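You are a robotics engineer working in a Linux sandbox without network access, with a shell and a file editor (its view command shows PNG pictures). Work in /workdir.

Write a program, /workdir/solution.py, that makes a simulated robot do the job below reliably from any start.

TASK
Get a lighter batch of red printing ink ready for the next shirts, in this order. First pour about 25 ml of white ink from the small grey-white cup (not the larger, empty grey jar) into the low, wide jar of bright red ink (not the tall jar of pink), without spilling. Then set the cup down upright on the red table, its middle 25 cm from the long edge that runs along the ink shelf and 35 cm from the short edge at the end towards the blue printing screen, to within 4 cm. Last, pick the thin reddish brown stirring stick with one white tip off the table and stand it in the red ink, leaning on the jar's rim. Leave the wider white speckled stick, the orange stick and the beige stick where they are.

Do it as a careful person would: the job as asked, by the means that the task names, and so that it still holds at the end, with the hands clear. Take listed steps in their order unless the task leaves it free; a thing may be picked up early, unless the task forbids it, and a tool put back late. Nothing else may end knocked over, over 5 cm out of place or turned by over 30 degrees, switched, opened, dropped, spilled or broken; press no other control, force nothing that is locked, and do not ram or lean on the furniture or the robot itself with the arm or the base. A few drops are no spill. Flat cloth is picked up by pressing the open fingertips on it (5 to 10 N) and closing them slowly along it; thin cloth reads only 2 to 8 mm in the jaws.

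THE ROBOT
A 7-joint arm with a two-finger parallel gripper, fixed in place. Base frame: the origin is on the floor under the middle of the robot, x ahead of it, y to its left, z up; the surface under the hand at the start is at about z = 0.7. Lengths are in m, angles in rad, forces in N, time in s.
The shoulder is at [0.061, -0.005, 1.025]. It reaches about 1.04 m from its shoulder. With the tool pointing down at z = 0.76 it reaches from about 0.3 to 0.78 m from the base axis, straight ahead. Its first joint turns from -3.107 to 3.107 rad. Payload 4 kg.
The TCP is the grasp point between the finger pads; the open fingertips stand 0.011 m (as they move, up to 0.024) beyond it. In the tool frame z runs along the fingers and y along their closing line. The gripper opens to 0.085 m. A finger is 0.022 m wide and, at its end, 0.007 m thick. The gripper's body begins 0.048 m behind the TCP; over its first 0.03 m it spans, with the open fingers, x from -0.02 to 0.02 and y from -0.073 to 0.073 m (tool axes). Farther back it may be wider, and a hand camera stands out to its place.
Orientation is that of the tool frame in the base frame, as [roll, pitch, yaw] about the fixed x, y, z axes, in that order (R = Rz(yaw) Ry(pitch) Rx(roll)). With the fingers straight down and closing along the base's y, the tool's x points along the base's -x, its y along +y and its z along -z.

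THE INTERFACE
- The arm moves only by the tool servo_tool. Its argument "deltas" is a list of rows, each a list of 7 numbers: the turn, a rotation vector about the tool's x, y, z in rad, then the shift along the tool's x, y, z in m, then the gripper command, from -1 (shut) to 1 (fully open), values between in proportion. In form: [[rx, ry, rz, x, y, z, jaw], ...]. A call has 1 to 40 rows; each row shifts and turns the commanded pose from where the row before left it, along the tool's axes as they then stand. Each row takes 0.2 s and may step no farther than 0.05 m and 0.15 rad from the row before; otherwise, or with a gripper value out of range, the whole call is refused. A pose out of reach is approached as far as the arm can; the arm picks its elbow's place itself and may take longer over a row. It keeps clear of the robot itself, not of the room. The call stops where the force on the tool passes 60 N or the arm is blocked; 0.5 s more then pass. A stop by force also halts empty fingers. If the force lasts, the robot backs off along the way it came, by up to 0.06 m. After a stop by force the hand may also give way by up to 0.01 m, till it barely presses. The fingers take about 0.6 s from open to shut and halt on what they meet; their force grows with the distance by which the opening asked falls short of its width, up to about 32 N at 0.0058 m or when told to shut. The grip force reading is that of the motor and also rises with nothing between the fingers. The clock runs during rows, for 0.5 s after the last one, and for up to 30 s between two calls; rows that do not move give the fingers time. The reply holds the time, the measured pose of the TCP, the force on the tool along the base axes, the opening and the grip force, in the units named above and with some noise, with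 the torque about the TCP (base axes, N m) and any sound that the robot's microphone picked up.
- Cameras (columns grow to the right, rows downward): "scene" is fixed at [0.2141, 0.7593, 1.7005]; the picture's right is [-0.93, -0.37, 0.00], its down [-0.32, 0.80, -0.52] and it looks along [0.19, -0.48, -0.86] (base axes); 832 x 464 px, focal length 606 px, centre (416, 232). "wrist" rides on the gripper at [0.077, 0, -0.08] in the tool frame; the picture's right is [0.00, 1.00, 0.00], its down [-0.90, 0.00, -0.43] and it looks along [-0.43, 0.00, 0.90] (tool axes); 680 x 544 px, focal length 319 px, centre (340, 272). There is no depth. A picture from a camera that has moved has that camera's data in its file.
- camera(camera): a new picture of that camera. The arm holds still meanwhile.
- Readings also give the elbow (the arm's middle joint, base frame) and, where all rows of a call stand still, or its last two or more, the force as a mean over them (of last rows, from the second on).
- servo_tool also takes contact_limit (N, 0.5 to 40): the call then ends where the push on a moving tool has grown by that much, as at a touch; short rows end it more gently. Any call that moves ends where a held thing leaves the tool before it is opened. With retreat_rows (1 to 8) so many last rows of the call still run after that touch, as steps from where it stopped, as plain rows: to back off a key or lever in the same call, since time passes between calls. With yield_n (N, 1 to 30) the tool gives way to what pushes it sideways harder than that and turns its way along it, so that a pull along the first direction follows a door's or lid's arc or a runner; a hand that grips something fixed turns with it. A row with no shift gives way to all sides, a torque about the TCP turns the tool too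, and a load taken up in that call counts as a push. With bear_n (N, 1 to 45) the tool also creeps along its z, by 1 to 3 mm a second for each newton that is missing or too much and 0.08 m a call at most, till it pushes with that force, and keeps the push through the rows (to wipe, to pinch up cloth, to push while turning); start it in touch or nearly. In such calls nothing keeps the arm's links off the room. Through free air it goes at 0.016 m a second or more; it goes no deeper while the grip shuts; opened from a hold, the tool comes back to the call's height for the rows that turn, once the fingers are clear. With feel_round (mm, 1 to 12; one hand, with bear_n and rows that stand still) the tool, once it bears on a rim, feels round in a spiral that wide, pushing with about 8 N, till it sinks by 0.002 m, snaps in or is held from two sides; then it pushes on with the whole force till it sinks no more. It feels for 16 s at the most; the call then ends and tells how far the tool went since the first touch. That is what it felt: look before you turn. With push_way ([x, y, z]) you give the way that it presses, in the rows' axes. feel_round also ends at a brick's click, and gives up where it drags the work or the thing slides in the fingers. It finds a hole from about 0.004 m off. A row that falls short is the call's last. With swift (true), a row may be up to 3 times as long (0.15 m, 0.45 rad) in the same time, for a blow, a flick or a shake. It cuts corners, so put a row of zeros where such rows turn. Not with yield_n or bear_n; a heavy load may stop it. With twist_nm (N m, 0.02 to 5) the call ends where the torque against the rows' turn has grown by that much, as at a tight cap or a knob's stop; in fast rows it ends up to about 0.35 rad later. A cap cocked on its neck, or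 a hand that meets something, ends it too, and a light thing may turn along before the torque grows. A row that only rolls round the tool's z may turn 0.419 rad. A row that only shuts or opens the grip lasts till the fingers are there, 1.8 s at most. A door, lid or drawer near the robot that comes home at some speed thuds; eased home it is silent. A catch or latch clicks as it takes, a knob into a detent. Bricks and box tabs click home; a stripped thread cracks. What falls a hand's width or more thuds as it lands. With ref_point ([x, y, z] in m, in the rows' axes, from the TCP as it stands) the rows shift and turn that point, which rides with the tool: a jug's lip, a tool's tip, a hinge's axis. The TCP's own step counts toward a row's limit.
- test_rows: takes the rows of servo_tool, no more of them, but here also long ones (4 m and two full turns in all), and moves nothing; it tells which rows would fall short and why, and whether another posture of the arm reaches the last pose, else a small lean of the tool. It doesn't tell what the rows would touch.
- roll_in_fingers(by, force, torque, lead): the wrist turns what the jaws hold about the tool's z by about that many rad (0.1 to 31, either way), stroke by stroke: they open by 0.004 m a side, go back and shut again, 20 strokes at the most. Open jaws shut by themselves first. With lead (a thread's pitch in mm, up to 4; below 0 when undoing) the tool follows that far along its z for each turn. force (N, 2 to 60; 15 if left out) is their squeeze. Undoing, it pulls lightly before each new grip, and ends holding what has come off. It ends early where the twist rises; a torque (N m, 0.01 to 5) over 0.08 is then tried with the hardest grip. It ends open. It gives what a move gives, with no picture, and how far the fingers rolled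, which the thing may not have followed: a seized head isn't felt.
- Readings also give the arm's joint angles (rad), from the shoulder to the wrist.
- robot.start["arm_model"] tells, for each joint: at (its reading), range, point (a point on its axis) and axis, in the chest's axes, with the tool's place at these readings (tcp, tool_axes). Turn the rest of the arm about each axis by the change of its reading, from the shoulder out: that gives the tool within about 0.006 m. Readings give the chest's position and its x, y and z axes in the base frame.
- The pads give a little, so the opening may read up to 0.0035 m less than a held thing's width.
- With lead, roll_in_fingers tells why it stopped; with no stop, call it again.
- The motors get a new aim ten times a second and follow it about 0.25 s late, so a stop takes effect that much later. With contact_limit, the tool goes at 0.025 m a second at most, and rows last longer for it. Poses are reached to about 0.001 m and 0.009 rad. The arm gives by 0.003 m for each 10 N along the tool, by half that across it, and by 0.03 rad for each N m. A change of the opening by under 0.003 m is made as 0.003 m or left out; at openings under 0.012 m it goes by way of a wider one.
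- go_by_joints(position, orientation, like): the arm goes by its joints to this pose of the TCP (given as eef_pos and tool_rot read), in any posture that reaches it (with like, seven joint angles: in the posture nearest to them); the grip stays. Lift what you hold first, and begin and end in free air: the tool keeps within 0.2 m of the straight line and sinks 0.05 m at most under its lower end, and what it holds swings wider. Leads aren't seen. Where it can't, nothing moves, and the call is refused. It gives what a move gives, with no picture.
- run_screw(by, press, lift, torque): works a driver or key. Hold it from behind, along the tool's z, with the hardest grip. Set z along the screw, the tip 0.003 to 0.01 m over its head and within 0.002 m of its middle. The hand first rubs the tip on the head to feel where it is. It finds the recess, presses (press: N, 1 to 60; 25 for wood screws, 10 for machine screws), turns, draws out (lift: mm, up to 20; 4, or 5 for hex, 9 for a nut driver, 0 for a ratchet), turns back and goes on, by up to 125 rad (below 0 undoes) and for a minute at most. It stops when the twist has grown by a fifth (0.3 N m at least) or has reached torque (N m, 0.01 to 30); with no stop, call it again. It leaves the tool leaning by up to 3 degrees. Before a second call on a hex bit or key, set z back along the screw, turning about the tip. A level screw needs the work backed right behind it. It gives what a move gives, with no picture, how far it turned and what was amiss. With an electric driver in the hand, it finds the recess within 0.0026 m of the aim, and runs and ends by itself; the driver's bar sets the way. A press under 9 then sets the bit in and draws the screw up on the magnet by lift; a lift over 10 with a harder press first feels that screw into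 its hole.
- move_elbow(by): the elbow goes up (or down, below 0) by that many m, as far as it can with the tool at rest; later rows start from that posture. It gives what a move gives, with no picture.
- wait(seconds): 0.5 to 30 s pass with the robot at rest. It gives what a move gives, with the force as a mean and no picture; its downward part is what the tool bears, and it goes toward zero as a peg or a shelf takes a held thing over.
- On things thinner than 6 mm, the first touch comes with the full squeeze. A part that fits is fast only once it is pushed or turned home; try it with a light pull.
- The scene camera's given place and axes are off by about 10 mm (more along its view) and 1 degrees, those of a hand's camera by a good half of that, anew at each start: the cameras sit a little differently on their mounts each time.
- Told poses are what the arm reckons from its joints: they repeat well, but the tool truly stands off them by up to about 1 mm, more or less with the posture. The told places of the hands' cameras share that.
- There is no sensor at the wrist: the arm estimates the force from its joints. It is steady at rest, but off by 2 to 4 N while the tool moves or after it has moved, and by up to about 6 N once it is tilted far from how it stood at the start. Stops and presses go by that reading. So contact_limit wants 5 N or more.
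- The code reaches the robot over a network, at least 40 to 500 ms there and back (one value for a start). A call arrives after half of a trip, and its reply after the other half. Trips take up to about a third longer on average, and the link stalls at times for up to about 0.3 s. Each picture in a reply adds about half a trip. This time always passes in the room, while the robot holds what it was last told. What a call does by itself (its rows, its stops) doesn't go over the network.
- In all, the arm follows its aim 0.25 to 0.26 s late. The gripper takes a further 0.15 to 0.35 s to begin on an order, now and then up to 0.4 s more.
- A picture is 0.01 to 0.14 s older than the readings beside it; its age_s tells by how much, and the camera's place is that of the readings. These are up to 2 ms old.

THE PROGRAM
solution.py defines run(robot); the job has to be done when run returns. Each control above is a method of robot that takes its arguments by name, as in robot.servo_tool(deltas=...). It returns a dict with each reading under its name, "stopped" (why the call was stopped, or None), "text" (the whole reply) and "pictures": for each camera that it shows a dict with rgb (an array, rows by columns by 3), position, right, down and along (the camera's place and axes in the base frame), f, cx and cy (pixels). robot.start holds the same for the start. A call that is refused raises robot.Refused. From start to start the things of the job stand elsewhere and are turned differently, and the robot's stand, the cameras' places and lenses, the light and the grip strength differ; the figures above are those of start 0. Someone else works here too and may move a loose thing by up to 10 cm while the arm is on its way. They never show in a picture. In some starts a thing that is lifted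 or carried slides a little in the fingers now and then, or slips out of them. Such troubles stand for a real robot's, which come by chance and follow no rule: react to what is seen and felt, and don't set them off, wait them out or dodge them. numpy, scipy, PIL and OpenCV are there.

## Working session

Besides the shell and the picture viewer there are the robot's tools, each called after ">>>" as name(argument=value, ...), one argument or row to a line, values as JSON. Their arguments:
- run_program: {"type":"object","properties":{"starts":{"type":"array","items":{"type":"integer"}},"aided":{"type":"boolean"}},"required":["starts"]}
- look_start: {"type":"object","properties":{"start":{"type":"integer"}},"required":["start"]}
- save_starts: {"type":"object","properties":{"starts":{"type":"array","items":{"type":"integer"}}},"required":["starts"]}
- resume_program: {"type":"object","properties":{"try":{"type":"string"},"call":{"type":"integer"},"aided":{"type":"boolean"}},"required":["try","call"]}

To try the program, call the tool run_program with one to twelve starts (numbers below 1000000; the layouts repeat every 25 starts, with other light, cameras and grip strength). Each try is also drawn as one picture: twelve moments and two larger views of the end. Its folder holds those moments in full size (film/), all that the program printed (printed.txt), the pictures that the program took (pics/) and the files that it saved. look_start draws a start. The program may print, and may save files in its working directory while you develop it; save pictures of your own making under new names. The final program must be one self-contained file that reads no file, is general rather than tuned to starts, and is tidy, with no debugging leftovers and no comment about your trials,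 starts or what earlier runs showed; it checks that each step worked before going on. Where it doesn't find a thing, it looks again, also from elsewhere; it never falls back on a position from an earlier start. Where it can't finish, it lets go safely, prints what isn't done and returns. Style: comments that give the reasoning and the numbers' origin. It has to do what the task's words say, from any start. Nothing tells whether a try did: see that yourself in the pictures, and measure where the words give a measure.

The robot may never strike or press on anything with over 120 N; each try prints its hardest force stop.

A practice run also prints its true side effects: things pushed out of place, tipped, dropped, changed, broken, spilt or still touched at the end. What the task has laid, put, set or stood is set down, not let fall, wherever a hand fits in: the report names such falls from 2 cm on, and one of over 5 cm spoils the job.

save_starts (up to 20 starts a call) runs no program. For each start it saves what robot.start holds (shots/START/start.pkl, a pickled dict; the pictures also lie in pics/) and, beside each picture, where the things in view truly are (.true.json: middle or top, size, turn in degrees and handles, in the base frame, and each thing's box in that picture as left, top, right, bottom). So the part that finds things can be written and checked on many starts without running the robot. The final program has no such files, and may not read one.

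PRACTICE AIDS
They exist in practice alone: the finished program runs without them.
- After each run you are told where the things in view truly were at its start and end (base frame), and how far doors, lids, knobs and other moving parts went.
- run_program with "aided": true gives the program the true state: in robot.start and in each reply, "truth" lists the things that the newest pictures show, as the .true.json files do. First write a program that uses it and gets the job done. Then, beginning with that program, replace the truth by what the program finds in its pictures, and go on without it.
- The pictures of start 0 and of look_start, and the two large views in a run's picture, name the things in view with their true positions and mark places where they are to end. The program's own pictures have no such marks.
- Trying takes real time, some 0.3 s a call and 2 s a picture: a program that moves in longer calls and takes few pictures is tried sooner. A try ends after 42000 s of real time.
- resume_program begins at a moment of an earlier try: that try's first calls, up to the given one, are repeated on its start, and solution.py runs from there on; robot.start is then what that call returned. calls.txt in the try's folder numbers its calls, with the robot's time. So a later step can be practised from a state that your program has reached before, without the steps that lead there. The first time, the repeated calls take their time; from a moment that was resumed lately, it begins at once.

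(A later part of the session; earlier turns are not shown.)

```bash
cd /workdir && ls && cat mk.sh && wc -l src/*.py && cat src/a_head.py src/b_view.py
```

```text
__pycache__
both.sh
dev
mk.sh
mont.py
pics
runs
shots
show.py
solution.py
src
start0
t1.py
t10.py
t11.py
t12.py
t13.py
t14.py
t15.py
t16.py
t17.py
t18.py
t19.py
t2.py
t20.py
t21.py
t22.py
t23.py
t24.py
t25.py
t26.py
t27.py
t28.py
t29.py
t3.py
t30.py
t31.py
t32.py
t33.py
t34.py
t35.py
t36.py
t37.py
t38.py
t39.py
t4.py
t40.py
t41.py
t42.py
t43.py
t44.py
t45.py
t46.py
t47.py
t48.py
t49.py
t5.py
t50.py
t51.py
t52.py
t53.py
t54.py
t55.py
t56.py
t57.py
t58.py
t59.py
t6.py
t7.py
t8.py
t9.py
tr.py
v
#!/bin/bash
# mk.sh [extra dev files]: build solution.py
cd /workdir; cat src/*.py "$@" > solution.py; python -m py_compile solution.py && wc -l solution.py
  115 src/a_head.py
  307 src/b_view.py
  234 src/c_sense.py
  127 src/d_arm.py
  562 src/e_job.py
 1345 total
"""Pour 25 ml of white ink into the red ink, set the cup down, stand the stick in the jar.

All things are found with the hand camera. Its mounting error is solved for from several
views of the two rims, because the open jaws clear the cup by only 2 mm a side.
Lengths are in m, in the base frame, unless a name or comment says otherwise.
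"""
from collections import namedtuple
from copy import copy
from functools import cached_property

import cv2
import numpy as np
from scipy import ndimage
from scipy.optimize import least_squares
from scipy.spatial.transform import Rotation

rad = np.radians
UP = np.array([0.0, 0.0, 1.0])

# From the task's words.
TABLE_Z = 0.70
DOSE_ML = 25.0
FROM_SHELF_EDGE = 0.25
FROM_SCREEN_EDGE = 0.35

# The things' own measures: outer radius of the rim and its height over the table.
Vessel = namedtuple("Vessel", "name radius height")
CUP = Vessel("cup", 0.041, 0.094)
JAR = Vessel("red jar", 0.057, 0.085)
CUP_BORE = 0.0385          # inner radius
JAR_BORE = 0.053           # inner radius at the rim
JAR_FLOOR = 0.004          # inner floor over the table
CUP_DEPTH = 0.09           # inner floor under the rim
STICK_LENGTH = 0.215
STICK_TIP = 0.085          # length of its white part
STICK_WIDTH = 0.011
STICK_THICKNESS = 0.004
TABLE_TRIM = 0.012         # pale metal strip round the red top
TABLE_HANDLE = 0.013       # the carrying handle widens the outline at a short edge

Pose = namedtuple("Pose", "place axes")      # axes: a frame's x, y and z as columns


class Retry(Exception):
    """A step went wrong in a way that a fresh look and another go may mend."""


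class GiveUp(Exception):
    """A step cannot be finished; the message says why."""


def unit(vector):
    return vector / np.linalg.norm(vector)


def heading(angle):
    """Level unit vectors at these angles from the base's x."""
    return np.stack([np.cos(angle), np.sin(angle), np.zeros_like(angle, float)], -1)


def bearing(vector):
    return np.arctan2(vector[1], vector[0])


def wrap(angle):
    return (angle + np.pi) % (2 * np.pi) - np.pi


def at_height(point, z):
    return np.array([point[0], point[1], z])


def level_distance(a, b):
    return np.hypot(a[0] - b[0], a[1] - b[1])


def tool_axes(way, lean):
    """Tool axes with the camera's side towards `way`, the fingers swung that way by `lean`."""
    x = np.cos(lean) * heading(way) + np.sin(lean) * UP
    z = np.sin(lean) * heading(way) - np.cos(lean) * UP
    return np.column_stack([x, np.cross(z, x), z])


def turn(rotation_vector):
    return Rotation.from_rotvec(rotation_vector).as_matrix()


def tipped(towards, angle):
    """The turn that tips an upright thing over towards this bearing."""
    return turn(angle * heading(towards + np.pi / 2))


def shifted(pose, shift):
    return Pose(pose.place + shift, pose.axes)


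def raised(pose, z):
    return Pose(at_height(pose.place, max(pose.place[2], z)), pose.axes)


def relative(pose, frame):
    """`pose` as seen from `frame`."""
    return Pose((pose.place - frame.place) @ frame.axes, frame.axes.T @ pose.axes)


def between(poses, step, angle):
    """The path through these poses, after the first, in steps of at most this length and angle."""
    path = []
    for start, end in zip(poses, poses[1:]):
        shift = end.place - start.place
        twist = Rotation.from_matrix(end.axes @ start.axes.T).as_rotvec()
        count = int(max(np.linalg.norm(shift) / step, np.linalg.norm(twist) / angle) - 1e-6) + 1
        path += [Pose(start.place + share * shift, turn(share * twist) @ start.axes)
                 for share in np.arange(1, count + 1) / count]
    return path
# ---------------------------------------------------------------- pictures

class View:
    """One picture with its camera. `mount` is the camera's error (shift and turn in its own
    axes); hand views share one array, so a better estimate improves the earlier ones too."""

    def __init__(self, picture, mount):
        self.rgb = np.asarray(picture["rgb"], np.float32)
        self.told_place = np.array(picture["position"], float)
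        axes = np.column_stack([picture["right"], picture["down"], picture["along"]])
        self.told_axes = Rotation.from_matrix(axes).as_matrix()
        self.focal = picture["f"]
        self.middle = np.array([picture["cx"], picture["cy"]]) - 0.5
        self.mount = mount
        self.open = np.ones(self.rgb.shape[:2], np.float32)   # 0 where the hand is in the way

    def pose(self, mount=None):
        mount = self.mount if mount is None else mount
        return (self.told_place + self.told_axes @ mount[:3],
                self.told_axes @ Rotation.from_rotvec(mount[3:]).as_matrix())

    def seen_from(self, frame):
        """The same picture, with its camera's place given in this frame."""
        other = copy(self)
        other.told_place, other.told_axes = relative(Pose(self.told_place, self.told_axes), frame)
        return other

    def project(self, points):
        place, axes = self.pose()
        local = (points - place) @ axes
        return self.middle + self.focal * local[..., :2] / np.maximum(local[..., 2:], 1e-3)

    def rays(self, pixels, mount=None):
        place, axes = self.pose(mount)
        flat = (pixels - self.middle) / self.focal
        return place, np.concatenate([flat, np.ones_like(flat[..., :1])], -1) @ axes.T

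    def cast(self, pixels, z, mount=None):
        """Where these pixels' rays meet the level plane at height z."""
        place, rays = self.rays(pixels, mount)
        return place + rays * (z - place[2]) / np.minimum(rays[..., 2:], -1e-3)

    def sample(self, image, points):
        """The image at a two-dimensional array of points; 0 outside the picture."""
        pixels = np.clip(self.project(points), -9, 9999).astype(np.float32)
        return cv2.remap(image, pixels, None, cv2.INTER_LINEAR)

    def sees(self, points):
        return self.sample(self.open, points) > 0.99

    def hide(self, points):
        """Mark the outline of these points as covered."""
        pixels = np.clip(self.project(points), -3000, 3000).astype(np.int32)
        cv2.fillConvexPoly(self.open, cv2.convexHull(pixels), 0)

    @cached_property
    def tints(self):
        """Redness and yellowness as logarithms of colour ratios, which shade leaves alone."""
        red, green, blue = np.log(cv2.GaussianBlur(self.rgb, (0, 0), 0.7) + 1).transpose(2, 0, 1)
        return red - (green + blue) / 2, green - blue

    def table_mask(self):
        # The red top has redness 0.6 to 1.25 (less in glare) and yellowness near 0.13 of that.
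        # Red ink is far redder, pink has negative yellowness, wood and orange have much more.
        redness, yellowness = self.tints
        excess = yellowness - 0.13 * redness
        mask = (redness > 0.35) & (redness < 1.45) & (excess > -0.1) & (excess < 0.2)
        return (mask & (self.rgb[..., 0] > 40)).astype(np.float32)


def level_grid(middle, half, cell, z, axes=np.eye(3)):
    """Points of a level grid; its first index runs along axes[0], its second along axes[1]."""
    first, second = (np.arange(-h, h + cell / 2, cell) for h in np.broadcast_to(half, 2))
    return at_height(middle, z) + first[:, None, None] * axes[0] + second[None, :, None] * axes[1]


def disk(radius):
    return cv2.getStructuringElement(cv2.MORPH_ELLIPSE, (2 * radius + 1, 2 * radius + 1))


def correlate(image, kernel):
    return cv2.filter2D(image.astype(np.float32), -1, kernel.astype(np.float32),
                        borderType=cv2.BORDER_CONSTANT)


# ---------------------------------------------------------------- the table

class Table:
    """The red top as a rectangle. axes[0] runs along it, axes[1] across it away from the robot."""

    def __init__(self, views):
        cell = 0.005
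        grid = level_grid(np.zeros(2), 1.3, cell, TABLE_Z)
        red, outline = np.zeros((2, *grid.shape[:2]), bool)
        for view in views:
            # In one picture the trim parts the top from other reddish things, which are
            # narrower than 7 cm or cover less than 20 by 20 cm.
            mask = (view.sample(view.table_mask(), grid) > 0.5).astype(np.uint8)
            labels, _ = ndimage.label(cv2.morphologyEx(mask, cv2.MORPH_OPEN, disk(7)))
            top = (labels > 0) & (np.bincount(labels.ravel())[labels] * cell ** 2 > 0.04)
            red |= top
            outline |= top & ~ndimage.binary_erosion(top) & ndimage.binary_erosion(view.sees(grid), disk(3))
        if not red.any():
            raise Retry("the red table is not in view")
        points = grid[red]

        def sharpness(angle):
            """Seen along the table's edges, the outline's points pile up."""
            offsets = grid[outline] @ heading(angle + np.array([0, np.pi / 2])).T
            piles = [np.histogram(each, np.arange(-2, 2, 0.001))[0].astype(float) for each in offsets.T]
            return (ndimage.gaussian_filter1d(piles, 4) ** 2).sum()

        def spans(angle):
            low, high = np.percentile(points @ heading(angle + np.array([0, np.pi / 2])).T,
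                                      [0.2, 99.8], axis=0)
            return low - TABLE_TRIM, high + TABLE_TRIM

        angle = max(rad(np.arange(0, 90, 0.25)), key=sharpness)
        low, high = spans(angle)
        if (high - low)[1] > (high - low)[0]:
            angle += np.pi / 2
        if points.mean(0) @ heading(angle + np.pi / 2) < 0:
            angle += np.pi
        low, high = spans(angle)
        self.axes = heading(angle + np.array([0, np.pi / 2]))
        self.middle = at_height((low + high) / 2 @ self.axes, TABLE_Z)
        self.half = (high - low) / 2
        self.direction = bearing(np.median(points, axis=0))

    def point(self, along, across):
        return self.middle + along * self.axes[0] + across * self.axes[1]

    def settle_edge(self, views, axis, side):
        """Move one edge to where red gives way to the pale trim; False if no view shows that."""
        outward, sideways = side * self.axes[axis], self.axes[1 - axis]
        cell, reach = 0.002, 0.12
        grid = level_grid(self.middle + self.half[axis] * outward,
                          (reach, self.half[1 - axis] - 0.06), cell, TABLE_Z, (outward, sideways))
        steps = np.zeros(grid.shape[:2], bool)
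        for view in views:
            red = view.sample(view.table_mask(), grid) > 0.5
            pale = view.sees(grid) & (view.sample(view.tints[0], grid) < 0.25)
            green = view.sample(view.rgb[..., 1], grid)
            steps[3:-2] |= red[:-5] & red[2:-3] & ~red[3:-2] & pale[5:] & (green[5:] > 1.3 * green[:-5])
        length = ndimage.maximum_filter1d(steps, 3, axis=0).sum(1) * cell
        if length.max() < 0.15:        # a jar's outline never runs straight for that long
            return False
        shift = length.argmax() * cell - reach + TABLE_TRIM
        self.half[axis] += shift / 2
        self.middle = self.middle + outward * shift / 2
        return True

    def screen_end(self, views):
        """+1 or -1: the end of axes[0] with the printing screen, a large even patch of sky
        blue (the blue jar is darker, the floor greyer, the rags are ragged); 0 if unseen."""
        best, end = 0, 0
        for view in views:
            redness, yellowness = view.tints
            green = cv2.GaussianBlur(view.rgb[..., 1], (0, 0), 1)
            rough = cv2.blur(abs(green - cv2.GaussianBlur(green, (0, 0), 2)), (7, 7))
            blue = (redness < -0.17) & (redness > -0.8) & (yellowness < -0.02) & (yellowness > -0.4)
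            blue = (blue & (green > 70) & (rough < 0.015 * green)).astype(np.uint8)
            labels, count = ndimage.label(cv2.morphologyEx(blue, cv2.MORPH_OPEN, disk(5)))
            for label in range(1, count + 1):
                pixels = np.argwhere(labels == label)[:, ::-1]
                along = (view.cast(pixels.mean(0), TABLE_Z) - self.middle) @ self.axes[0]
                if len(pixels) > max(best, 600) and abs(along) > self.half[0]:
                    best, end = len(pixels), int(np.sign(along))
        return end


# ---------------------------------------------------------------- rims

def rim_scores(view, vessel, grid, cell):
    """For each grid point, how well the vessel's mouth fits there (0 to 1), and the share of
    its rim that is in sight. It needs edges along a ring of its radius, and its colour inside."""
    patch = np.log(view.sample(view.rgb, grid) + 30)
    seen = cv2.erode(view.sees(grid).astype(np.uint8), disk(1))
    first, second = (ndimage.gaussian_filter(patch, (1, 1, 0), order=order)
                     for order in ((1, 0, 0), (0, 1, 0)))
    # Doubling the edge's angle makes light-to-dark and dark-to-light count alike.
    twice = ((first + 1j * second) ** 2).sum(-1) / ((first ** 2 + second ** 2).sum(-1) + 0.03 ** 2)
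    reach = int(vessel.radius / cell) + 3
    steps = np.arange(-reach, reach + 1) * cell
    offsets = steps[:, None] + 1j * steps[None]
    ring = np.exp(-0.5 * ((abs(offsets) - vessel.radius) / 0.0015) ** 2)
    ring /= ring.sum()
    share = correlate(seen, ring)
    edges = (correlate(twice.real * seen, ring * np.cos(2 * np.angle(offsets)))
             + correlate(twice.imag * seen, ring * np.sin(2 * np.angle(offsets))))

    inside = abs(offsets) < vessel.radius - 0.004

    def part(colour):
        return (correlate(view.sample(colour.astype(np.float32), grid) * seen, inside)
                / (correlate(seen, inside) + 1))

    redness, yellowness = view.tints
    if vessel is CUP:
        colour = part((abs(redness) < 0.2) & (abs(yellowness) < 0.15) & (view.rgb[..., 1] > 45)) ** 2
    else:
        # Glare and white ink may bleach much of the red ink. The jar's inner wall has a
        # redness over 2.1, which nothing in the pink jar reaches.
        red = yellowness < 0.12
        colour = (np.minimum(part(red & (redness > 1.2)) / 0.35, 1)
                  * np.minimum(0.4 + part(red & (redness > 2.1)) / 0.1, 1))
    return np.clip(edges, 0, 1) / np.maximum(share, 0.5) * colour, share


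def rim_candidates(views, vessel, middle, half, axes=np.eye(3)):
    """Likely places of the rim's middle, best first. Only at its true height do views agree."""
    cell = 0.002
    grid = level_grid(middle, np.add(half, vessel.radius), cell, TABLE_Z + vessel.height, axes)
    total, weight = 0, 0.3
    for view in views:
        score, share = rim_scores(view, vessel, grid, cell)
        # Until the camera's mounting error is known, views may disagree by about 1 cm.
        slack = disk(5 if len(views) > 1 else 0)
        total, weight = total + cv2.dilate(score, slack) * (share > 0.6), weight + (share > 0.6)
    score = cv2.GaussianBlur((total / weight).astype(np.float32), (0, 0), 2 if len(views) > 1 else 0.5)
    peaks = np.argwhere((score == ndimage.maximum_filter(score, 41)) & (score > 0.15))
    return [(score[i, j], grid[i, j]) for i, j in sorted(peaks, key=lambda p: -score[tuple(p)])[:3]]


def rim_contrast(view, vessel):
    """An image in which the rim is brighter than whatever lies behind it."""
    red, green, blue = view.rgb.transpose(2, 0, 1)
    return (green + blue) / 2 if vessel is CUP else red - green / 2


def strongest_fall(view, image, points):
    """Along each row of points, the pixel where the image falls most steeply, and how steeply."""
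    fall = -ndimage.gaussian_filter1d(view.sample(image, points), 3, axis=1, order=1)
    index = fall.argmax(1)
    rows = np.arange(len(points))
    return view.project(points[rows, index]), fall[rows, index]


Rim = namedtuple("Rim", "view pixels middle radius")


def trace_rim(view, vessel, guess):
    """Fit the rim's outer edge near `guess`, at its height; None if no clean circle is there."""
    circle = np.array([guess[0], guess[1], vessel.radius])
    for width in (0.006, 0.003):
        middle = at_height(circle, guess[2])
        outward = heading(rad(np.arange(0, 360, 3.0)))
        # Where the camera looks at the outer wall, the rim has no clean outline.
        outward = outward[outward @ (view.pose()[0] - middle) < vessel.radius + 0.01]
        points = middle + (circle[2] + np.linspace(-width, width, 61))[:, None] * outward[:, None]
        points = points[view.sees(points).all(1)]
        if len(points) < 35:
            return None
        pixels, _ = strongest_fall(view, rim_contrast(view, vessel), points)
        found = view.cast(pixels, guess[2])[:, :2]

        def misses(c):
            return np.append(np.linalg.norm(found - c[:2], axis=1) - c[2], c[2] - vessel.radius)

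        circle = least_squares(misses, circle, loss="cauchy", f_scale=0.0005).x
    good = abs(misses(circle)[:-1]) < 0.0008
    if good.mean() < 0.6 or abs(circle[2] / vessel.radius - 1) > 0.1:
        return None
    return Rim(view, pixels[good], at_height(circle, guess[2]), circle[2])


def find_rim(view, vessel, near, half=0.13):
    """The rim within `half` of `near`; the default covers a thing that was moved by 10 cm."""
    for score, place in rim_candidates([view], vessel, near, half):
        rim = trace_rim(view, vessel, at_height(place, near[2])) if score > 0.25 else None
        if rim:
            return rim
    return None


def solve_mount(sightings):
    """The hand camera's mounting error, from each vessel's rims as seen from several sides.
    Returns it, and for each vessel its rim's middle and the median miss of each sighting."""
    def misses(x):
        return {vessel: [np.linalg.norm((rim.view.cast(rim.pixels, c[2], x[:6]) - c[:3])[:, :2], axis=1) - c[3]
                         for rim in rims]
                for (vessel, rims), c in zip(sightings.items(), x[6:].reshape(-1, 4))}

    start = np.concatenate([np.zeros(6)] + [[*rims[-1].middle[:2], TABLE_Z + vessel.height, vessel.radius]
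                                            for vessel, rims in sightings.items()])
    # The told error is some 6 mm and 0.6 degrees; an edge point is good to about 0.4 mm.
    spread = np.array([0.006] * 3 + [0.012] * 3 + [1, 1, 0.0003, 0.001] * len(sightings))
    x = least_squares(lambda x: np.concatenate(sum(misses(x).values(), []) + [0.0004 * (x - start) / spread]),
                      start, loss="soft_l1", f_scale=0.0004, x_scale=0.001).x
    return (x[:6], dict(zip(sightings, x[6:].reshape(-1, 4)[:, :3])),
            {vessel: [np.median(abs(m)) for m in each] for vessel, each in misses(x).items()})


def hide_hand(view, place, axes, opening):
    """Mark the fingers and the palm in a hand view, from the gripper's told measures."""
    def box(half_x, ys, z):
        return [(x, y, z) for x in (-half_x, half_x) for y in ys]

    tip = 0.026 - 0.15 * opening
    parts = [box(0.023, (-0.075, 0.075), -0.046) + box(0.023, (-0.075, 0.075), -0.06)]
    for side in (-1, 1):
        parts.append(box(0.013, side * (opening / 2 + np.array([-0.002, 0.01])), tip)
                     + box(0.021, side * (opening / 2 + np.array([-0.008, 0.035])), -0.04))
    for part in parts:
        view.hide(place + np.array(part) @ axes.T)
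```

```bash
cd /workdir && cat src/c_sense.py
```

```text
# ---------------------------------------------------------------- the held cup and its ink

# A cup that is held at a tilt for DRAIN_TIME keeps a certain volume, however full it was. That
# is 110 ml at `tilt`, and 1 ml less for each `per_ml` more. Plain geometry gives 63 degrees
# and 0.16; ink heaps up behind the lip, the more so if it is a paste that films the wall.
Ink = namedtuple("Ink", "tilt per_ml")
PASTE = Ink(rad(76.9), rad(0.227))
RUNNY = Ink(rad(70.8), rad(0.17))
DRAIN_TIME = 10.0
ML_PER_DEPTH = 1e6 * np.pi * CUP_BORE ** 2
RING_DEPTH = 0.086         # the dark ring round the bare floor begins this far under the rim


def circle_through(view, pixels, radius, middle, free=np.eye(3)):
    """Move a level circle's middle along the `free` directions until most of these pixels lie
    on it. Returns the middle and the share of the pixels that do."""
    def misses(shift):
        trial = middle + shift @ free
        return np.linalg.norm((view.cast(pixels, trial[2]) - trial)[:, :2], axis=1) - radius

    shift = np.zeros(len(free))
    for slack in (0.001, 0.0002):
        shift = least_squares(misses, shift, loss="cauchy", f_scale=slack, x_scale=0.001).x
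    return middle + shift @ free, np.mean(abs(misses(shift)) < 0.0004)


def held_rim(view, up):
    """The middle of the rim, in a view from the cup's reckoned frame; None if unclear. The palm
    hides its rear, and ink its lowest part. It has a strong outer edge and a faint inner one."""
    image = np.log(cv2.GaussianBlur(view.rgb, (0, 0), 0.7) + 30)
    outward = heading(rad(np.arange(-140, 141, 3.0)))
    outward = outward[outward @ up > -0.8]
    middles = np.mgrid[-16:17, -4:5, -32:9:2].reshape(3, -1).T * 0.0005
    score = 0
    for radius, contrast in ((CUP.radius, 0.4), (CUP_BORE, 0.1)):
        inside, outside = (view.sample(image, middles[:, None] + (radius + offset) * outward)
                           for offset in (-0.0006, 0.0006))
        score += np.tanh(np.linalg.norm(outside - inside, axis=-1) / contrast).mean(1)
    middle = middles[score.argmax()]
    points = middle + (CUP.radius + np.linspace(-0.0015, 0.0015, 31))[:, None] * outward[:, None]
    slope = ndimage.gaussian_filter1d(view.sample(view.rgb, points), 3, axis=1, order=1)
    edge = points[np.arange(len(points)), np.linalg.norm(slope, axis=-1).argmax(1)]
    middle, fit = circle_through(view, view.project(edge), CUP.radius, middle)
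    return middle if fit > 0.5 else None


def wall_ends(view, rim, bearings):
    """Going down the cup's inner wall at these bearings: the pixels of the first sharp edge, and
    whether the picture turns brighter there. Shading changes slowly, so a median takes it out."""
    outward, deep = heading(bearings), rim - 0.06 * UP
    start = view.cast(view.project(rim + CUP_BORE * outward - 0.025 * UP), deep[2])
    steps = (deep + 0.02 * outward - start) / 240
    points = start[:, None] + np.arange(240)[:, None] * steps[:, None]
    image = view.sample(cv2.GaussianBlur(view.rgb.mean(-1), (0, 0), 0.8), points)
    slope = np.gradient(ndimage.gaussian_filter(image, 1.5), axis=1) / (image + 20)
    slope = (slope - ndimage.median_filter(slope, (1, 41))) / np.linalg.norm(steps, axis=1)[:, None]
    edges = (abs(slope) == ndimage.maximum_filter1d(abs(slope), 7)) & (abs(slope) > 60)     # 6 % a mm
    first = np.arange(len(edges)), edges.argmax(1)
    return view.project(points[first]), slope[first][edges.any(1)] > 0


def ink_level(view, rim, up):
    """The middle of the ink's surface in the upright cup, and its ml; Nones if unclear."""
    pixels, _ = wall_ends(view, rim, rad(np.arange(0, 360, 1.0)))
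    middle, fit = circle_through(view, pixels, CUP_BORE, rim - 0.06 * UP)
    return (middle, ML_PER_DEPTH * (CUP_DEPTH - rim[2] + middle[2])) if fit > 0.6 else (None, None)


def ink_mark(view, rim, up, fill):
    """The middle of a circle on the tipped cup's upper wall, and the kind of ink. A paste leaves
    a bright film up to its old level; runny ink bares a dark ring round the floor."""
    pixels, brighter = wall_ends(view, rim, bearing(up) + rad(np.arange(-45, 46, 1.0)))
    ink = PASTE if 2 * brighter.sum() > len(brighter) else RUNNY
    depth = CUP_DEPTH - fill / ML_PER_DEPTH if ink is PASTE else RING_DEPTH
    middle, fit = circle_through(view, pixels, CUP_BORE, rim - depth * UP, np.eye(3)[:1])
    return (middle, ink) if fit > 0.3 else (None, None)


def seat_of_cup(view, cup, inner_circle):
    """The held cup's true frame, from its reckoned one, and what else `inner_circle` tells.
    The rim gives its place; a circle deep inside, how far it has swung between the pads."""
    for _ in range(3):
        local, up = view.seen_from(cup), UP @ cup.axes
        rim = held_rim(local, up)
        if rim is None:
            return None, None
        inner, finding = inner_circle(local, rim, up)
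        swing = 0 if inner is None else np.arctan2(inner[0] - rim[0], rim[2] - inner[2])
        cup = Pose(cup.place + cup.axes @ rim, cup.axes @ turn([0, -swing, 0]))
        if abs(swing) < rad(0.5):
            break
    return cup, finding


def white_share(view, rim):
    """How much of the jar's mouth shows white ink. Red ink has a redness near 2, white near 0."""
    grid = level_grid(rim, JAR_BORE, 0.001, rim[2])
    mouth = (np.linalg.norm(grid - rim, axis=-1) < JAR_BORE - 0.008) & view.sees(grid)
    return (mouth & (view.sample(view.tints[0], grid) < 1)).sum() / (mouth.sum() + 1)


def jar_match(view, rim):
    """How well the jar's mouth fits this place, where too little of it is in sight for a circle:
    the share of ink red just inside the rim, less that just outside. The table is less red."""
    outward = heading(rad(np.arange(0, 360, 3.0)))
    rings = rim + np.array([JAR_BORE - 0.005, JAR.radius + 0.008])[:, None, None] * outward
    seen = view.sees(rings)
    inside, outside = ((view.sample(view.tints[0], rings) > 1.3) & seen).sum(1) / (seen.sum(1) + 1)
    return inside - outside


# ---------------------------------------------------------------- the stick

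def strip_contrast(view, starts, ends):
    """For each strip from start to end, how much more green it reflects than its two sides
    (a log ratio), and its redness. The reddish brown wood is twice as green as the table."""
    starts, ends = np.atleast_2d(starts, ends)
    points = starts[:, None] + np.linspace(0, 1, 25)[:, None] * (ends - starts)[:, None]
    across = np.cross(ends - starts, UP)[:, None]
    across *= STICK_WIDTH / np.linalg.norm(across, axis=-1, keepdims=True)
    green = np.log(cv2.GaussianBlur(view.rgb[..., 1], (0, 0), 0.7) + 10)
    left, inner_left, inner_right, right = (view.sample(green, points + share * across)
                                            for share in (-0.85, -0.2, 0.2, 0.85))
    contrast = np.minimum(inner_left, inner_right) - np.maximum(left, right)
    return (np.median(contrast * view.sees(points), axis=1),
            np.median(view.sample(view.tints[0], points), axis=1))


def looks_brown(contrast, redness):
    return (contrast > 0.12) & (redness > 0.3) & (redness < 1.1)


def find_stick(view, middle, half, axes=np.eye(3)):
    """The stick lying on the table, as a frame at the end of its white tip with x pointing out
    of that end; None if unseen. The speckled stick is twice as wide and has no brown part."""
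    cell, top = 0.001, TABLE_Z + STICK_THICKNESS
    grid = level_grid(middle, half, cell, top, axes)
    green = view.sample(view.rgb[..., 1], grid)
    pale = (green > 120) & (view.sample(view.tints[0], grid) < 0.22) & view.sees(grid)
    labels, _ = ndimage.label(pale)
    for label, box in enumerate(ndimage.find_objects(labels), 1):
        points = grid[box][labels[box] == label]
        if not 0.5 < len(points) * cell ** 2 / (STICK_TIP * STICK_WIDTH) < 1.5:
            continue
        centre = points.mean(0)
        line = np.linalg.eigh(np.cov(points.T))[1][:, -1]
        if abs(np.ptp(points @ line) - STICK_TIP) > 0.012:
            continue
        for way in (bearing(line), bearing(-line)):
            tip = centre + np.ptp(points @ line) / 2 * heading(way)
            # The brown part has to carry on behind the white; it also sharpens the direction.
            ways = way + rad(np.arange(-4, 4.1, 0.25))
            contrast, redness = strip_contrast(view, centre - 0.05 * heading(ways),
                                               centre - 0.14 * heading(ways))
            if looks_brown(contrast, redness).any():
                way = np.average(ways, weights=np.maximum(contrast - contrast.max() / 2, 0))
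                return Pose(at_height(tip, TABLE_Z), turn(way * UP))
    return None


def stick_lies_at(view, stick):
    """Whether the stick lies within about 7 mm of this frame, judged by the piece that the
    camera sees from just over the grip: where the brown wood turns white."""
    ahead = stick.axes[:, 0]
    marks = (stick.place - STICK_TIP * ahead + STICK_THICKNESS * UP
             + np.linspace(-0.005, 0.005, 11)[:, None] * stick.axes[:, 1])
    brown = looks_brown(*strip_contrast(view, marks - 0.003 * ahead, marks - 0.011 * ahead))
    contrast, redness = strip_contrast(view, marks + 0.003 * ahead, marks + 0.011 * ahead)
    return bool((brown & (contrast > 0.5) & (redness < 0.22)).any())


def stick_leans_in(view, rim, way):
    """Whether the stick, its foot towards `way`, covers the jar's red wall and goes on over the
    rim. Outside it may be brighter or darker than what lies under it."""
    side, skew = (a.ravel() for a in np.meshgrid(way + np.pi + rad(np.arange(-30, 31, 1.0)),
                                                 rad(np.arange(-30, 31, 2.0))))
    rest = rim + JAR_BORE * heading(side) + STICK_THICKNESS * UP
    rising = np.cos(STICK_SLOPE) * heading(side + skew) + np.sin(STICK_SLOPE) * UP
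    on_wall = strip_contrast(view, rest - 0.008 * rising, rest + 0.002 * rising)
    contrast, redness = strip_contrast(view, rest + 0.005 * rising, rest + 0.06 * rising)
    return bool((looks_brown(*on_wall) & looks_brown(abs(contrast), redness)).any())


# ---------------------------------------------------------------- free space

class Room:
    """How far points are from the things on the table. A spot is free if some picture shows
    the red top behind it."""

    CELL = 0.01
    TALLEST = 0.25

    def __init__(self, table, views, left_out):
        flat = level_grid(table.middle, table.half + 0.15, self.CELL, TABLE_Z, table.axes)
        levels = np.arange(45)
        spots = flat.reshape(-1, 1, 3) + self.CELL * levels[:, None] * UP
        free = np.tile(levels * self.CELL >= self.TALLEST, (len(spots), 1))
        for view in views:
            red = cv2.medianBlur((view.table_mask() > 0).astype(np.uint8), 5)
            margin = view.sample(cv2.distanceTransform(red, cv2.DIST_L2, 3), spots)
            place, axes = view.pose()
            free |= margin * ((spots - place) @ axes[:, 2]) / view.focal > self.CELL / 2
        taken = ~free.reshape(*flat.shape[:2], -1)
        for middle, radius in left_out:
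            taken[np.linalg.norm((flat - middle)[..., :2], axis=-1) < radius + 0.02] = False
        offsets = (flat - table.middle) @ table.axes.T
        taken &= (abs(offsets) < table.half - 0.02).all(-1)[..., None]

        # No picture clears the space right over a thing's middle, so each thing gets the
        # height of the lowest quarter of its columns. Jars widen by a cell on the way up.
        columns = np.logical_and.accumulate(taken, axis=2).sum(2)
        things, count = ndimage.label(ndimage.binary_opening(columns > 0, disk(2)))
        tops = np.array([0] + [np.percentile(columns[things == n], 25) for n in range(1, count + 1)])
        solid = levels < ndimage.grey_dilation(tops[things], size=3)[..., None]

        # Sticks lean up to 7 cm out of jars; they hang together with them, lower than 15 cm.
        tall = solid[..., 8]
        near = ndimage.binary_dilation(tall, disk(7))[..., None] & (levels > 5) & (levels < 15)
        solid = ndimage.binary_propagation(solid & tall[..., None], np.ones((3, 3, 3)), taken & near) | solid
        solid[offsets[..., 1] > table.half[1]] = True        # the shelf's side
        self.distance = ndimage.distance_transform_edt(~solid) * self.CELL
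        self.corner, self.axes = flat[0, 0], np.vstack([table.axes, UP])

    def gap(self, points):
        cells = (points - self.corner) @ self.axes.T / self.CELL
        return ndimage.map_coordinates(self.distance, np.moveaxis(cells, -1, 0), order=1,
                                       mode="nearest")


def vessel_gap(points, vessel, rim):
    beside = np.linalg.norm((points - rim)[..., :2], axis=-1) - vessel.radius
    return np.hypot(np.maximum(beside, 0), np.maximum(points[..., 2] - rim[2], 0))
```

```bash
cd /workdir && cat src/d_arm.py && cat dev/wrap.py
```

```text
# ---------------------------------------------------------------- the arm

# The hand, its camera and the wrist as balls (x, y, z, radius) in the tool's frame.
HAND = np.array(
    [(x, side * y, z, r) for side in (-1, 1) for x, y, z, r in (
        (0, 0.047, 0, 0.013), (0, 0.048, -0.018, 0.014), (0, 0.054, -0.04, 0.02),
        (0, 0.05, -0.065, 0.025), (0.058, 0.028, -0.16, 0.03))]
    + [(0, 0, -0.08, 0.036), (0, 0, -0.115, 0.042), (0.08, 0, -0.09, 0.033), (0.055, 0, -0.125, 0.03)]
    + [(0, 0, z, 0.05) for z in (-0.16, -0.21, -0.26, -0.31)])
CAMERA = np.array([0.077, 0, -0.08])
CAMERA_LEAN = rad(25.5)        # the camera looks straight down when the tool leans by this much
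FULL_OPENING = 0.085


class Arm:
    """Moves the tool along poses of the base frame, and takes the hand's pictures."""

    def __init__(self, robot):
        self.robot = robot
        self.jaw = 1.0
        self.mount = np.zeros(6)
        self.read(robot.start)
        model, chest = robot.start["arm_model"], np.array(robot.start["chest position"])
        points = np.array(model["point"])
        self.shoulder = chest + points[1]
        self.hand_length = np.linalg.norm(points[5] - model["tcp"])

    def read(self, reply):
        self.reply = reply
        self.pose = Pose(np.array(reply["eef_pos"]),
                         Rotation.from_euler("xyz", reply["tool_rot"]).as_matrix())
        self.opening = reply["gripper_width"]
        return reply

    def rows(self, poses, step, angle, start=None):
        """Rows through these poses, from the measured pose unless `start` tells the commanded one."""
        path = [start or self.pose] + between([start or self.pose, *poses], step, angle)
        steps = [relative(end, start) for start, end in zip(path, path[1:])]
        return [[*Rotation.from_matrix(s.axes).as_rotvec().tolist(), *s.place.tolist(), self.jaw]
                for s in steps]

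    def run_rows(self, rows, **options):
        """Why the rows ended early; None if they all ran."""
        for first in range(0, len(rows), 40):
            reply = self.read(self.robot.servo_tool(deltas=rows[first:first + 40], **options))
            if reply["stopped"] or "out of reach" in reply["text"]:
                return reply["stopped"] or "out of reach"
        return None

    def move(self, poses, step=0.02, angle=0.1, start=None):
        """Move through free air; a row of 0.2 s covers `step` and `angle` at the most."""
        reason = self.run_rows(self.rows(poses, step, angle, start))
        if reason:
            raise Retry(f"the arm did not get there ({reason})")

    def feel(self, poses, force=10, step=0.005):
        """Move slowly, and stop at a touch; True if there was one. The force reading wanders
        by up to 4 N while the arm moves, so the limit has to lie above that."""
        reason = self.run_rows(self.rows(poses, step, 0.05), contact_limit=force)
        if reason and "force" not in reason:
            raise Retry(f"the arm did not get there ({reason})")
        return bool(reason)

    def rise(self, z):
        """Straight up to this height, or as far as the arm reaches."""
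        if self.pose.place[2] < z - 0.005:
            self.run_rows(self.rows([raised(self.pose, z)], 0.02, 0.1))

    def reaches(self, poses):
        rows = self.rows(poses, 1.0, 0.6)
        try:
            return "every row is in reach" in self.robot.test_rows(deltas=rows)["text"]
        except self.robot.Refused:
            return False

    def stretch(self, poses):
        """How far the wrist leaves the range in which the elbow is comfortably bent."""
        spans = np.array([np.linalg.norm(p.place - self.hand_length * p.axes[:, 2] - self.shoulder)
                          for p in poses])
        return max(0, spans.max() - 0.66, 0.33 - spans.min())

    def sweep(self, start, end):
        """Poses from `start` to `end` on an arc round the base. The hand turns so that its
        camera passes on the far side, because the last joint's stop lies on the near side."""
        azimuths = np.array([bearing(start.place), bearing(end.place)])
        azimuths[1] = azimuths[0] + wrap(azimuths[1] - azimuths[0])
        ways = np.array([bearing(pose.axes[:, 1]) + np.pi / 2 for pose in (start, end)])
        wound = np.array([np.clip(self.reply["joint angles"][6], -1, 1), 0])
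        swing = np.diff(azimuths + wound + wrap(ways - azimuths - wound))[0]
        around = azimuths[1] - azimuths[0]
        unswung = Pose(turn(-around * UP) @ end.place, turn(-swing * UP) @ end.axes)
        rest = Rotation.from_matrix(unswung.axes @ start.axes.T).as_rotvec()
        count = int(max(abs(swing), abs(around), np.linalg.norm(rest)) / 0.5) + 1
        return [Pose(turn(s * around * UP) @ (start.place + s * (unswung.place - start.place)),
                     turn(s * swing * UP) @ turn(s * rest) @ start.axes)
                for s in np.arange(count + 1) / count]

    def jump(self, pose):
        """Go to `pose` by the joints, with the elbow up and the wrist unwound; False if the arm
        cannot. The tool may sink by 5 cm on the way, so this is for high over the table."""
        azimuth = bearing(pose.place)
        like = [azimuth, 0.3, 0, 1.5, 0, 1.1, wrap(bearing(pose.axes[:, 1]) + np.pi / 2 - azimuth)]
        try:
            reply = self.robot.go_by_joints(
                position=pose.place.tolist(), like=np.array(like).tolist(),
                orientation=Rotation.from_matrix(pose.axes).as_euler("xyz").tolist())
        except self.robot.Refused:
            return False
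        return not self.read(reply)["stopped"]

    def grip(self, opening):
        self.jaw = 2 * opening / FULL_OPENING - 1
        self.run_rows([[0] * 6 + [self.jaw]])
        self.wait(0.5)

    def wait(self, seconds):
        return self.read(self.robot.wait(seconds=seconds))

    def view(self, picture):
        view = View(picture, self.mount)
        hide_hand(view, *self.pose, self.opening)
        return view

    def look(self):
        return self.view(self.robot.camera(camera="wrist")["pictures"]["wrist"])


# ================= development only
import pickle, time, traceback, sys
TRACE = open('trace.txt', 'w')
class Rec:
    def __init__(s, robot):
        s._r = robot; s.start = robot.start; s.Refused = robot.Refused; s.log = [('start', robot.start)]; s.t = 0
    def __getattr__(s, name):
        f = getattr(s._r, name)
        def call(**kw):
            st = [x.name for x in traceback.extract_stack()[:-1] if x.name not in ('call', 'run', 'do', '<module>', 'wrapped', 'run_rows')]
            tag = '/'.join(st[-4:])
            try: d = f(**kw)
            except s._r.Refused as e:
                print('REFUSED', name, tag, str(e)[:200], file=TRACE); raise
            s.t = d.get('t', s.t)
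            if name == 'test_rows':
                if 'every row' not in d['text']: print('  test_rows:', d['text'][:160].replace('\n', ' '), file=TRACE)
            else:
                d = dict(d); d['call'] = (name, kw); s.log.append((tag, d))
            if d.get('stopped'): print(f'[{s.t}] stop in {tag}:', d['stopped'][:60], d.get('eef_pos'), file=TRACE)
            if 'sound' in d.get('text', '').lower(): print(f'[{s.t}] SOUND', tag, [l for l in d['text'].split('\n') if 'sound' in l.lower()])
            return d
        return call
def trace(cls, name, show):
    f = getattr(cls, name)
    def wrapped(self, *a, **k):
        t0 = time.process_time(); r = f(self, *a, **k)
        try: print(f'[{self.robot.t}] {name}:', show(self, r, *a, **k), file=TRACE, flush=True)
        except Exception as e: print('trace failed', name, repr(e))
        return r
    setattr(cls, name, wrapped)
mm = lambda v: np.round(np.array(v, float) * 1e3, 1).tolist()
def true_of(job, name):
    for _, d in reversed(job.robot.log):
        for t in d.get('truth') or []:
            if t['name'] == name and not (name == 'stirring stick' and abs(t['size'][2] - 0.215) > 0.001): return t
TN = {CUP: 'white mixing cup', JAR: 'red ink jar'}
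def err(job, v):
    t = true_of(job, TN[v]); return mm(job.rims[v] - [*t['centre'][:2], 0.7 + v.height]) if t else mm(job.rims[v])
trace(Job, 'calibrate', lambda j, r: ('mount', mm(j.arm.mount[:3]), np.round(np.degrees(j.arm.mount[3:]), 2).tolist(), err(j, CUP), err(j, JAR)))
def spot_show(j, r):
    tb = true_of(j, 'folding table')
    if not tb: return mm(j.spot)
    y = rad(tb['yaw']); o = j.spot - tb['top']
    return 'uv', mm([o @ heading(y), o @ heading(y + np.pi / 2)]), 'half', mm(j.table.half)
trace(Job, 'find_spot', spot_show)
trace(Job, 'see', lambda j, r, v, view: (v.name, None if r is None else mm(r), err(j, v)))
trace(Job, 'search', lambda j, r, v, views: (v.name, r, err(j, v) if r else None))
def choose_show(j, r, options, what, but=None):
    lab = r[1]; lab = lab if isinstance(lab, tuple) else (lab,)
    az = bearing(r[0][1].place)
    return what, [round(np.degrees(l)) if np.ndim(l) == 0 else mm(l - j.spot) for l in lab if l is not None], 'az', round(np.degrees(az)), 'room', mm(j.clearance(r[0], but)), 'stretch', mm(j.arm.stretch(r[0]))
trace(Job, 'choose', choose_show)
def cup_show(j, r):
    p = j.load_pose(); t = true_of(j, TN[CUP])
    return 'hold', mm(j.hold.place), 'ml', r and round(float(r), 1), 'w', j.arm.opening, j.arm.reply['gripper_force'], t and (mm(p.place - 0.047 * p.axes[:, 2] - t['centre']), t['tilt'])
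trace(Job, 'check_cup', cup_show)
def stick_show(j, r, *a):
    t = true_of(j, 'stirring stick')
    return r and (mm(r.place - 0.1075 * r.axes[:, 0] - (t['centre'] if t else 0)), round(float(np.degrees(bearing(r.axes[:, 0]))), 1), t and t['yaw'])
trace(Job, 'search_stick', stick_show)
def kind(ink): return 'paste' if ink is PASTE else 'runny' if ink is RUNNY else None
trace(Job, 'watch_tipped_cup', lambda j, r: (kind(r), 'tilt', round(float(np.degrees(j.cup_tilt())), 2), 'true', (true_of(j, TN[CUP]) or {}).get('tilt'), mm(j.hold.place), j.arm.opening))
trace(Job, 'drain', lambda j, r, plan, tilt: (r, 'aim', round(float(np.degrees(tilt)), 2), 'fill', round(float(j.fill), 1)))
_white, _match = white_share, jar_match
def white_share(*a):
    r = _white(*a); print('   white', round(r * 100), end='', file=TRACE); return r
def jar_match(*a):
    r = _match(*a); print('   match', round(r, 2), end='', file=TRACE); return r
_run = run
def run(robot):
    rec = Rec(robot)
    try: _run(rec)
    except Exception: traceback.print_exc(file=sys.stdout)
    finally:
        print('end at', rec.t, 'calls', len(rec.log), 'low elbow', min(d['elbow'][2] for _, d in rec.log if 'elbow' in d)); pickle.dump(rec.log, open('log.pkl', 'wb'))
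```

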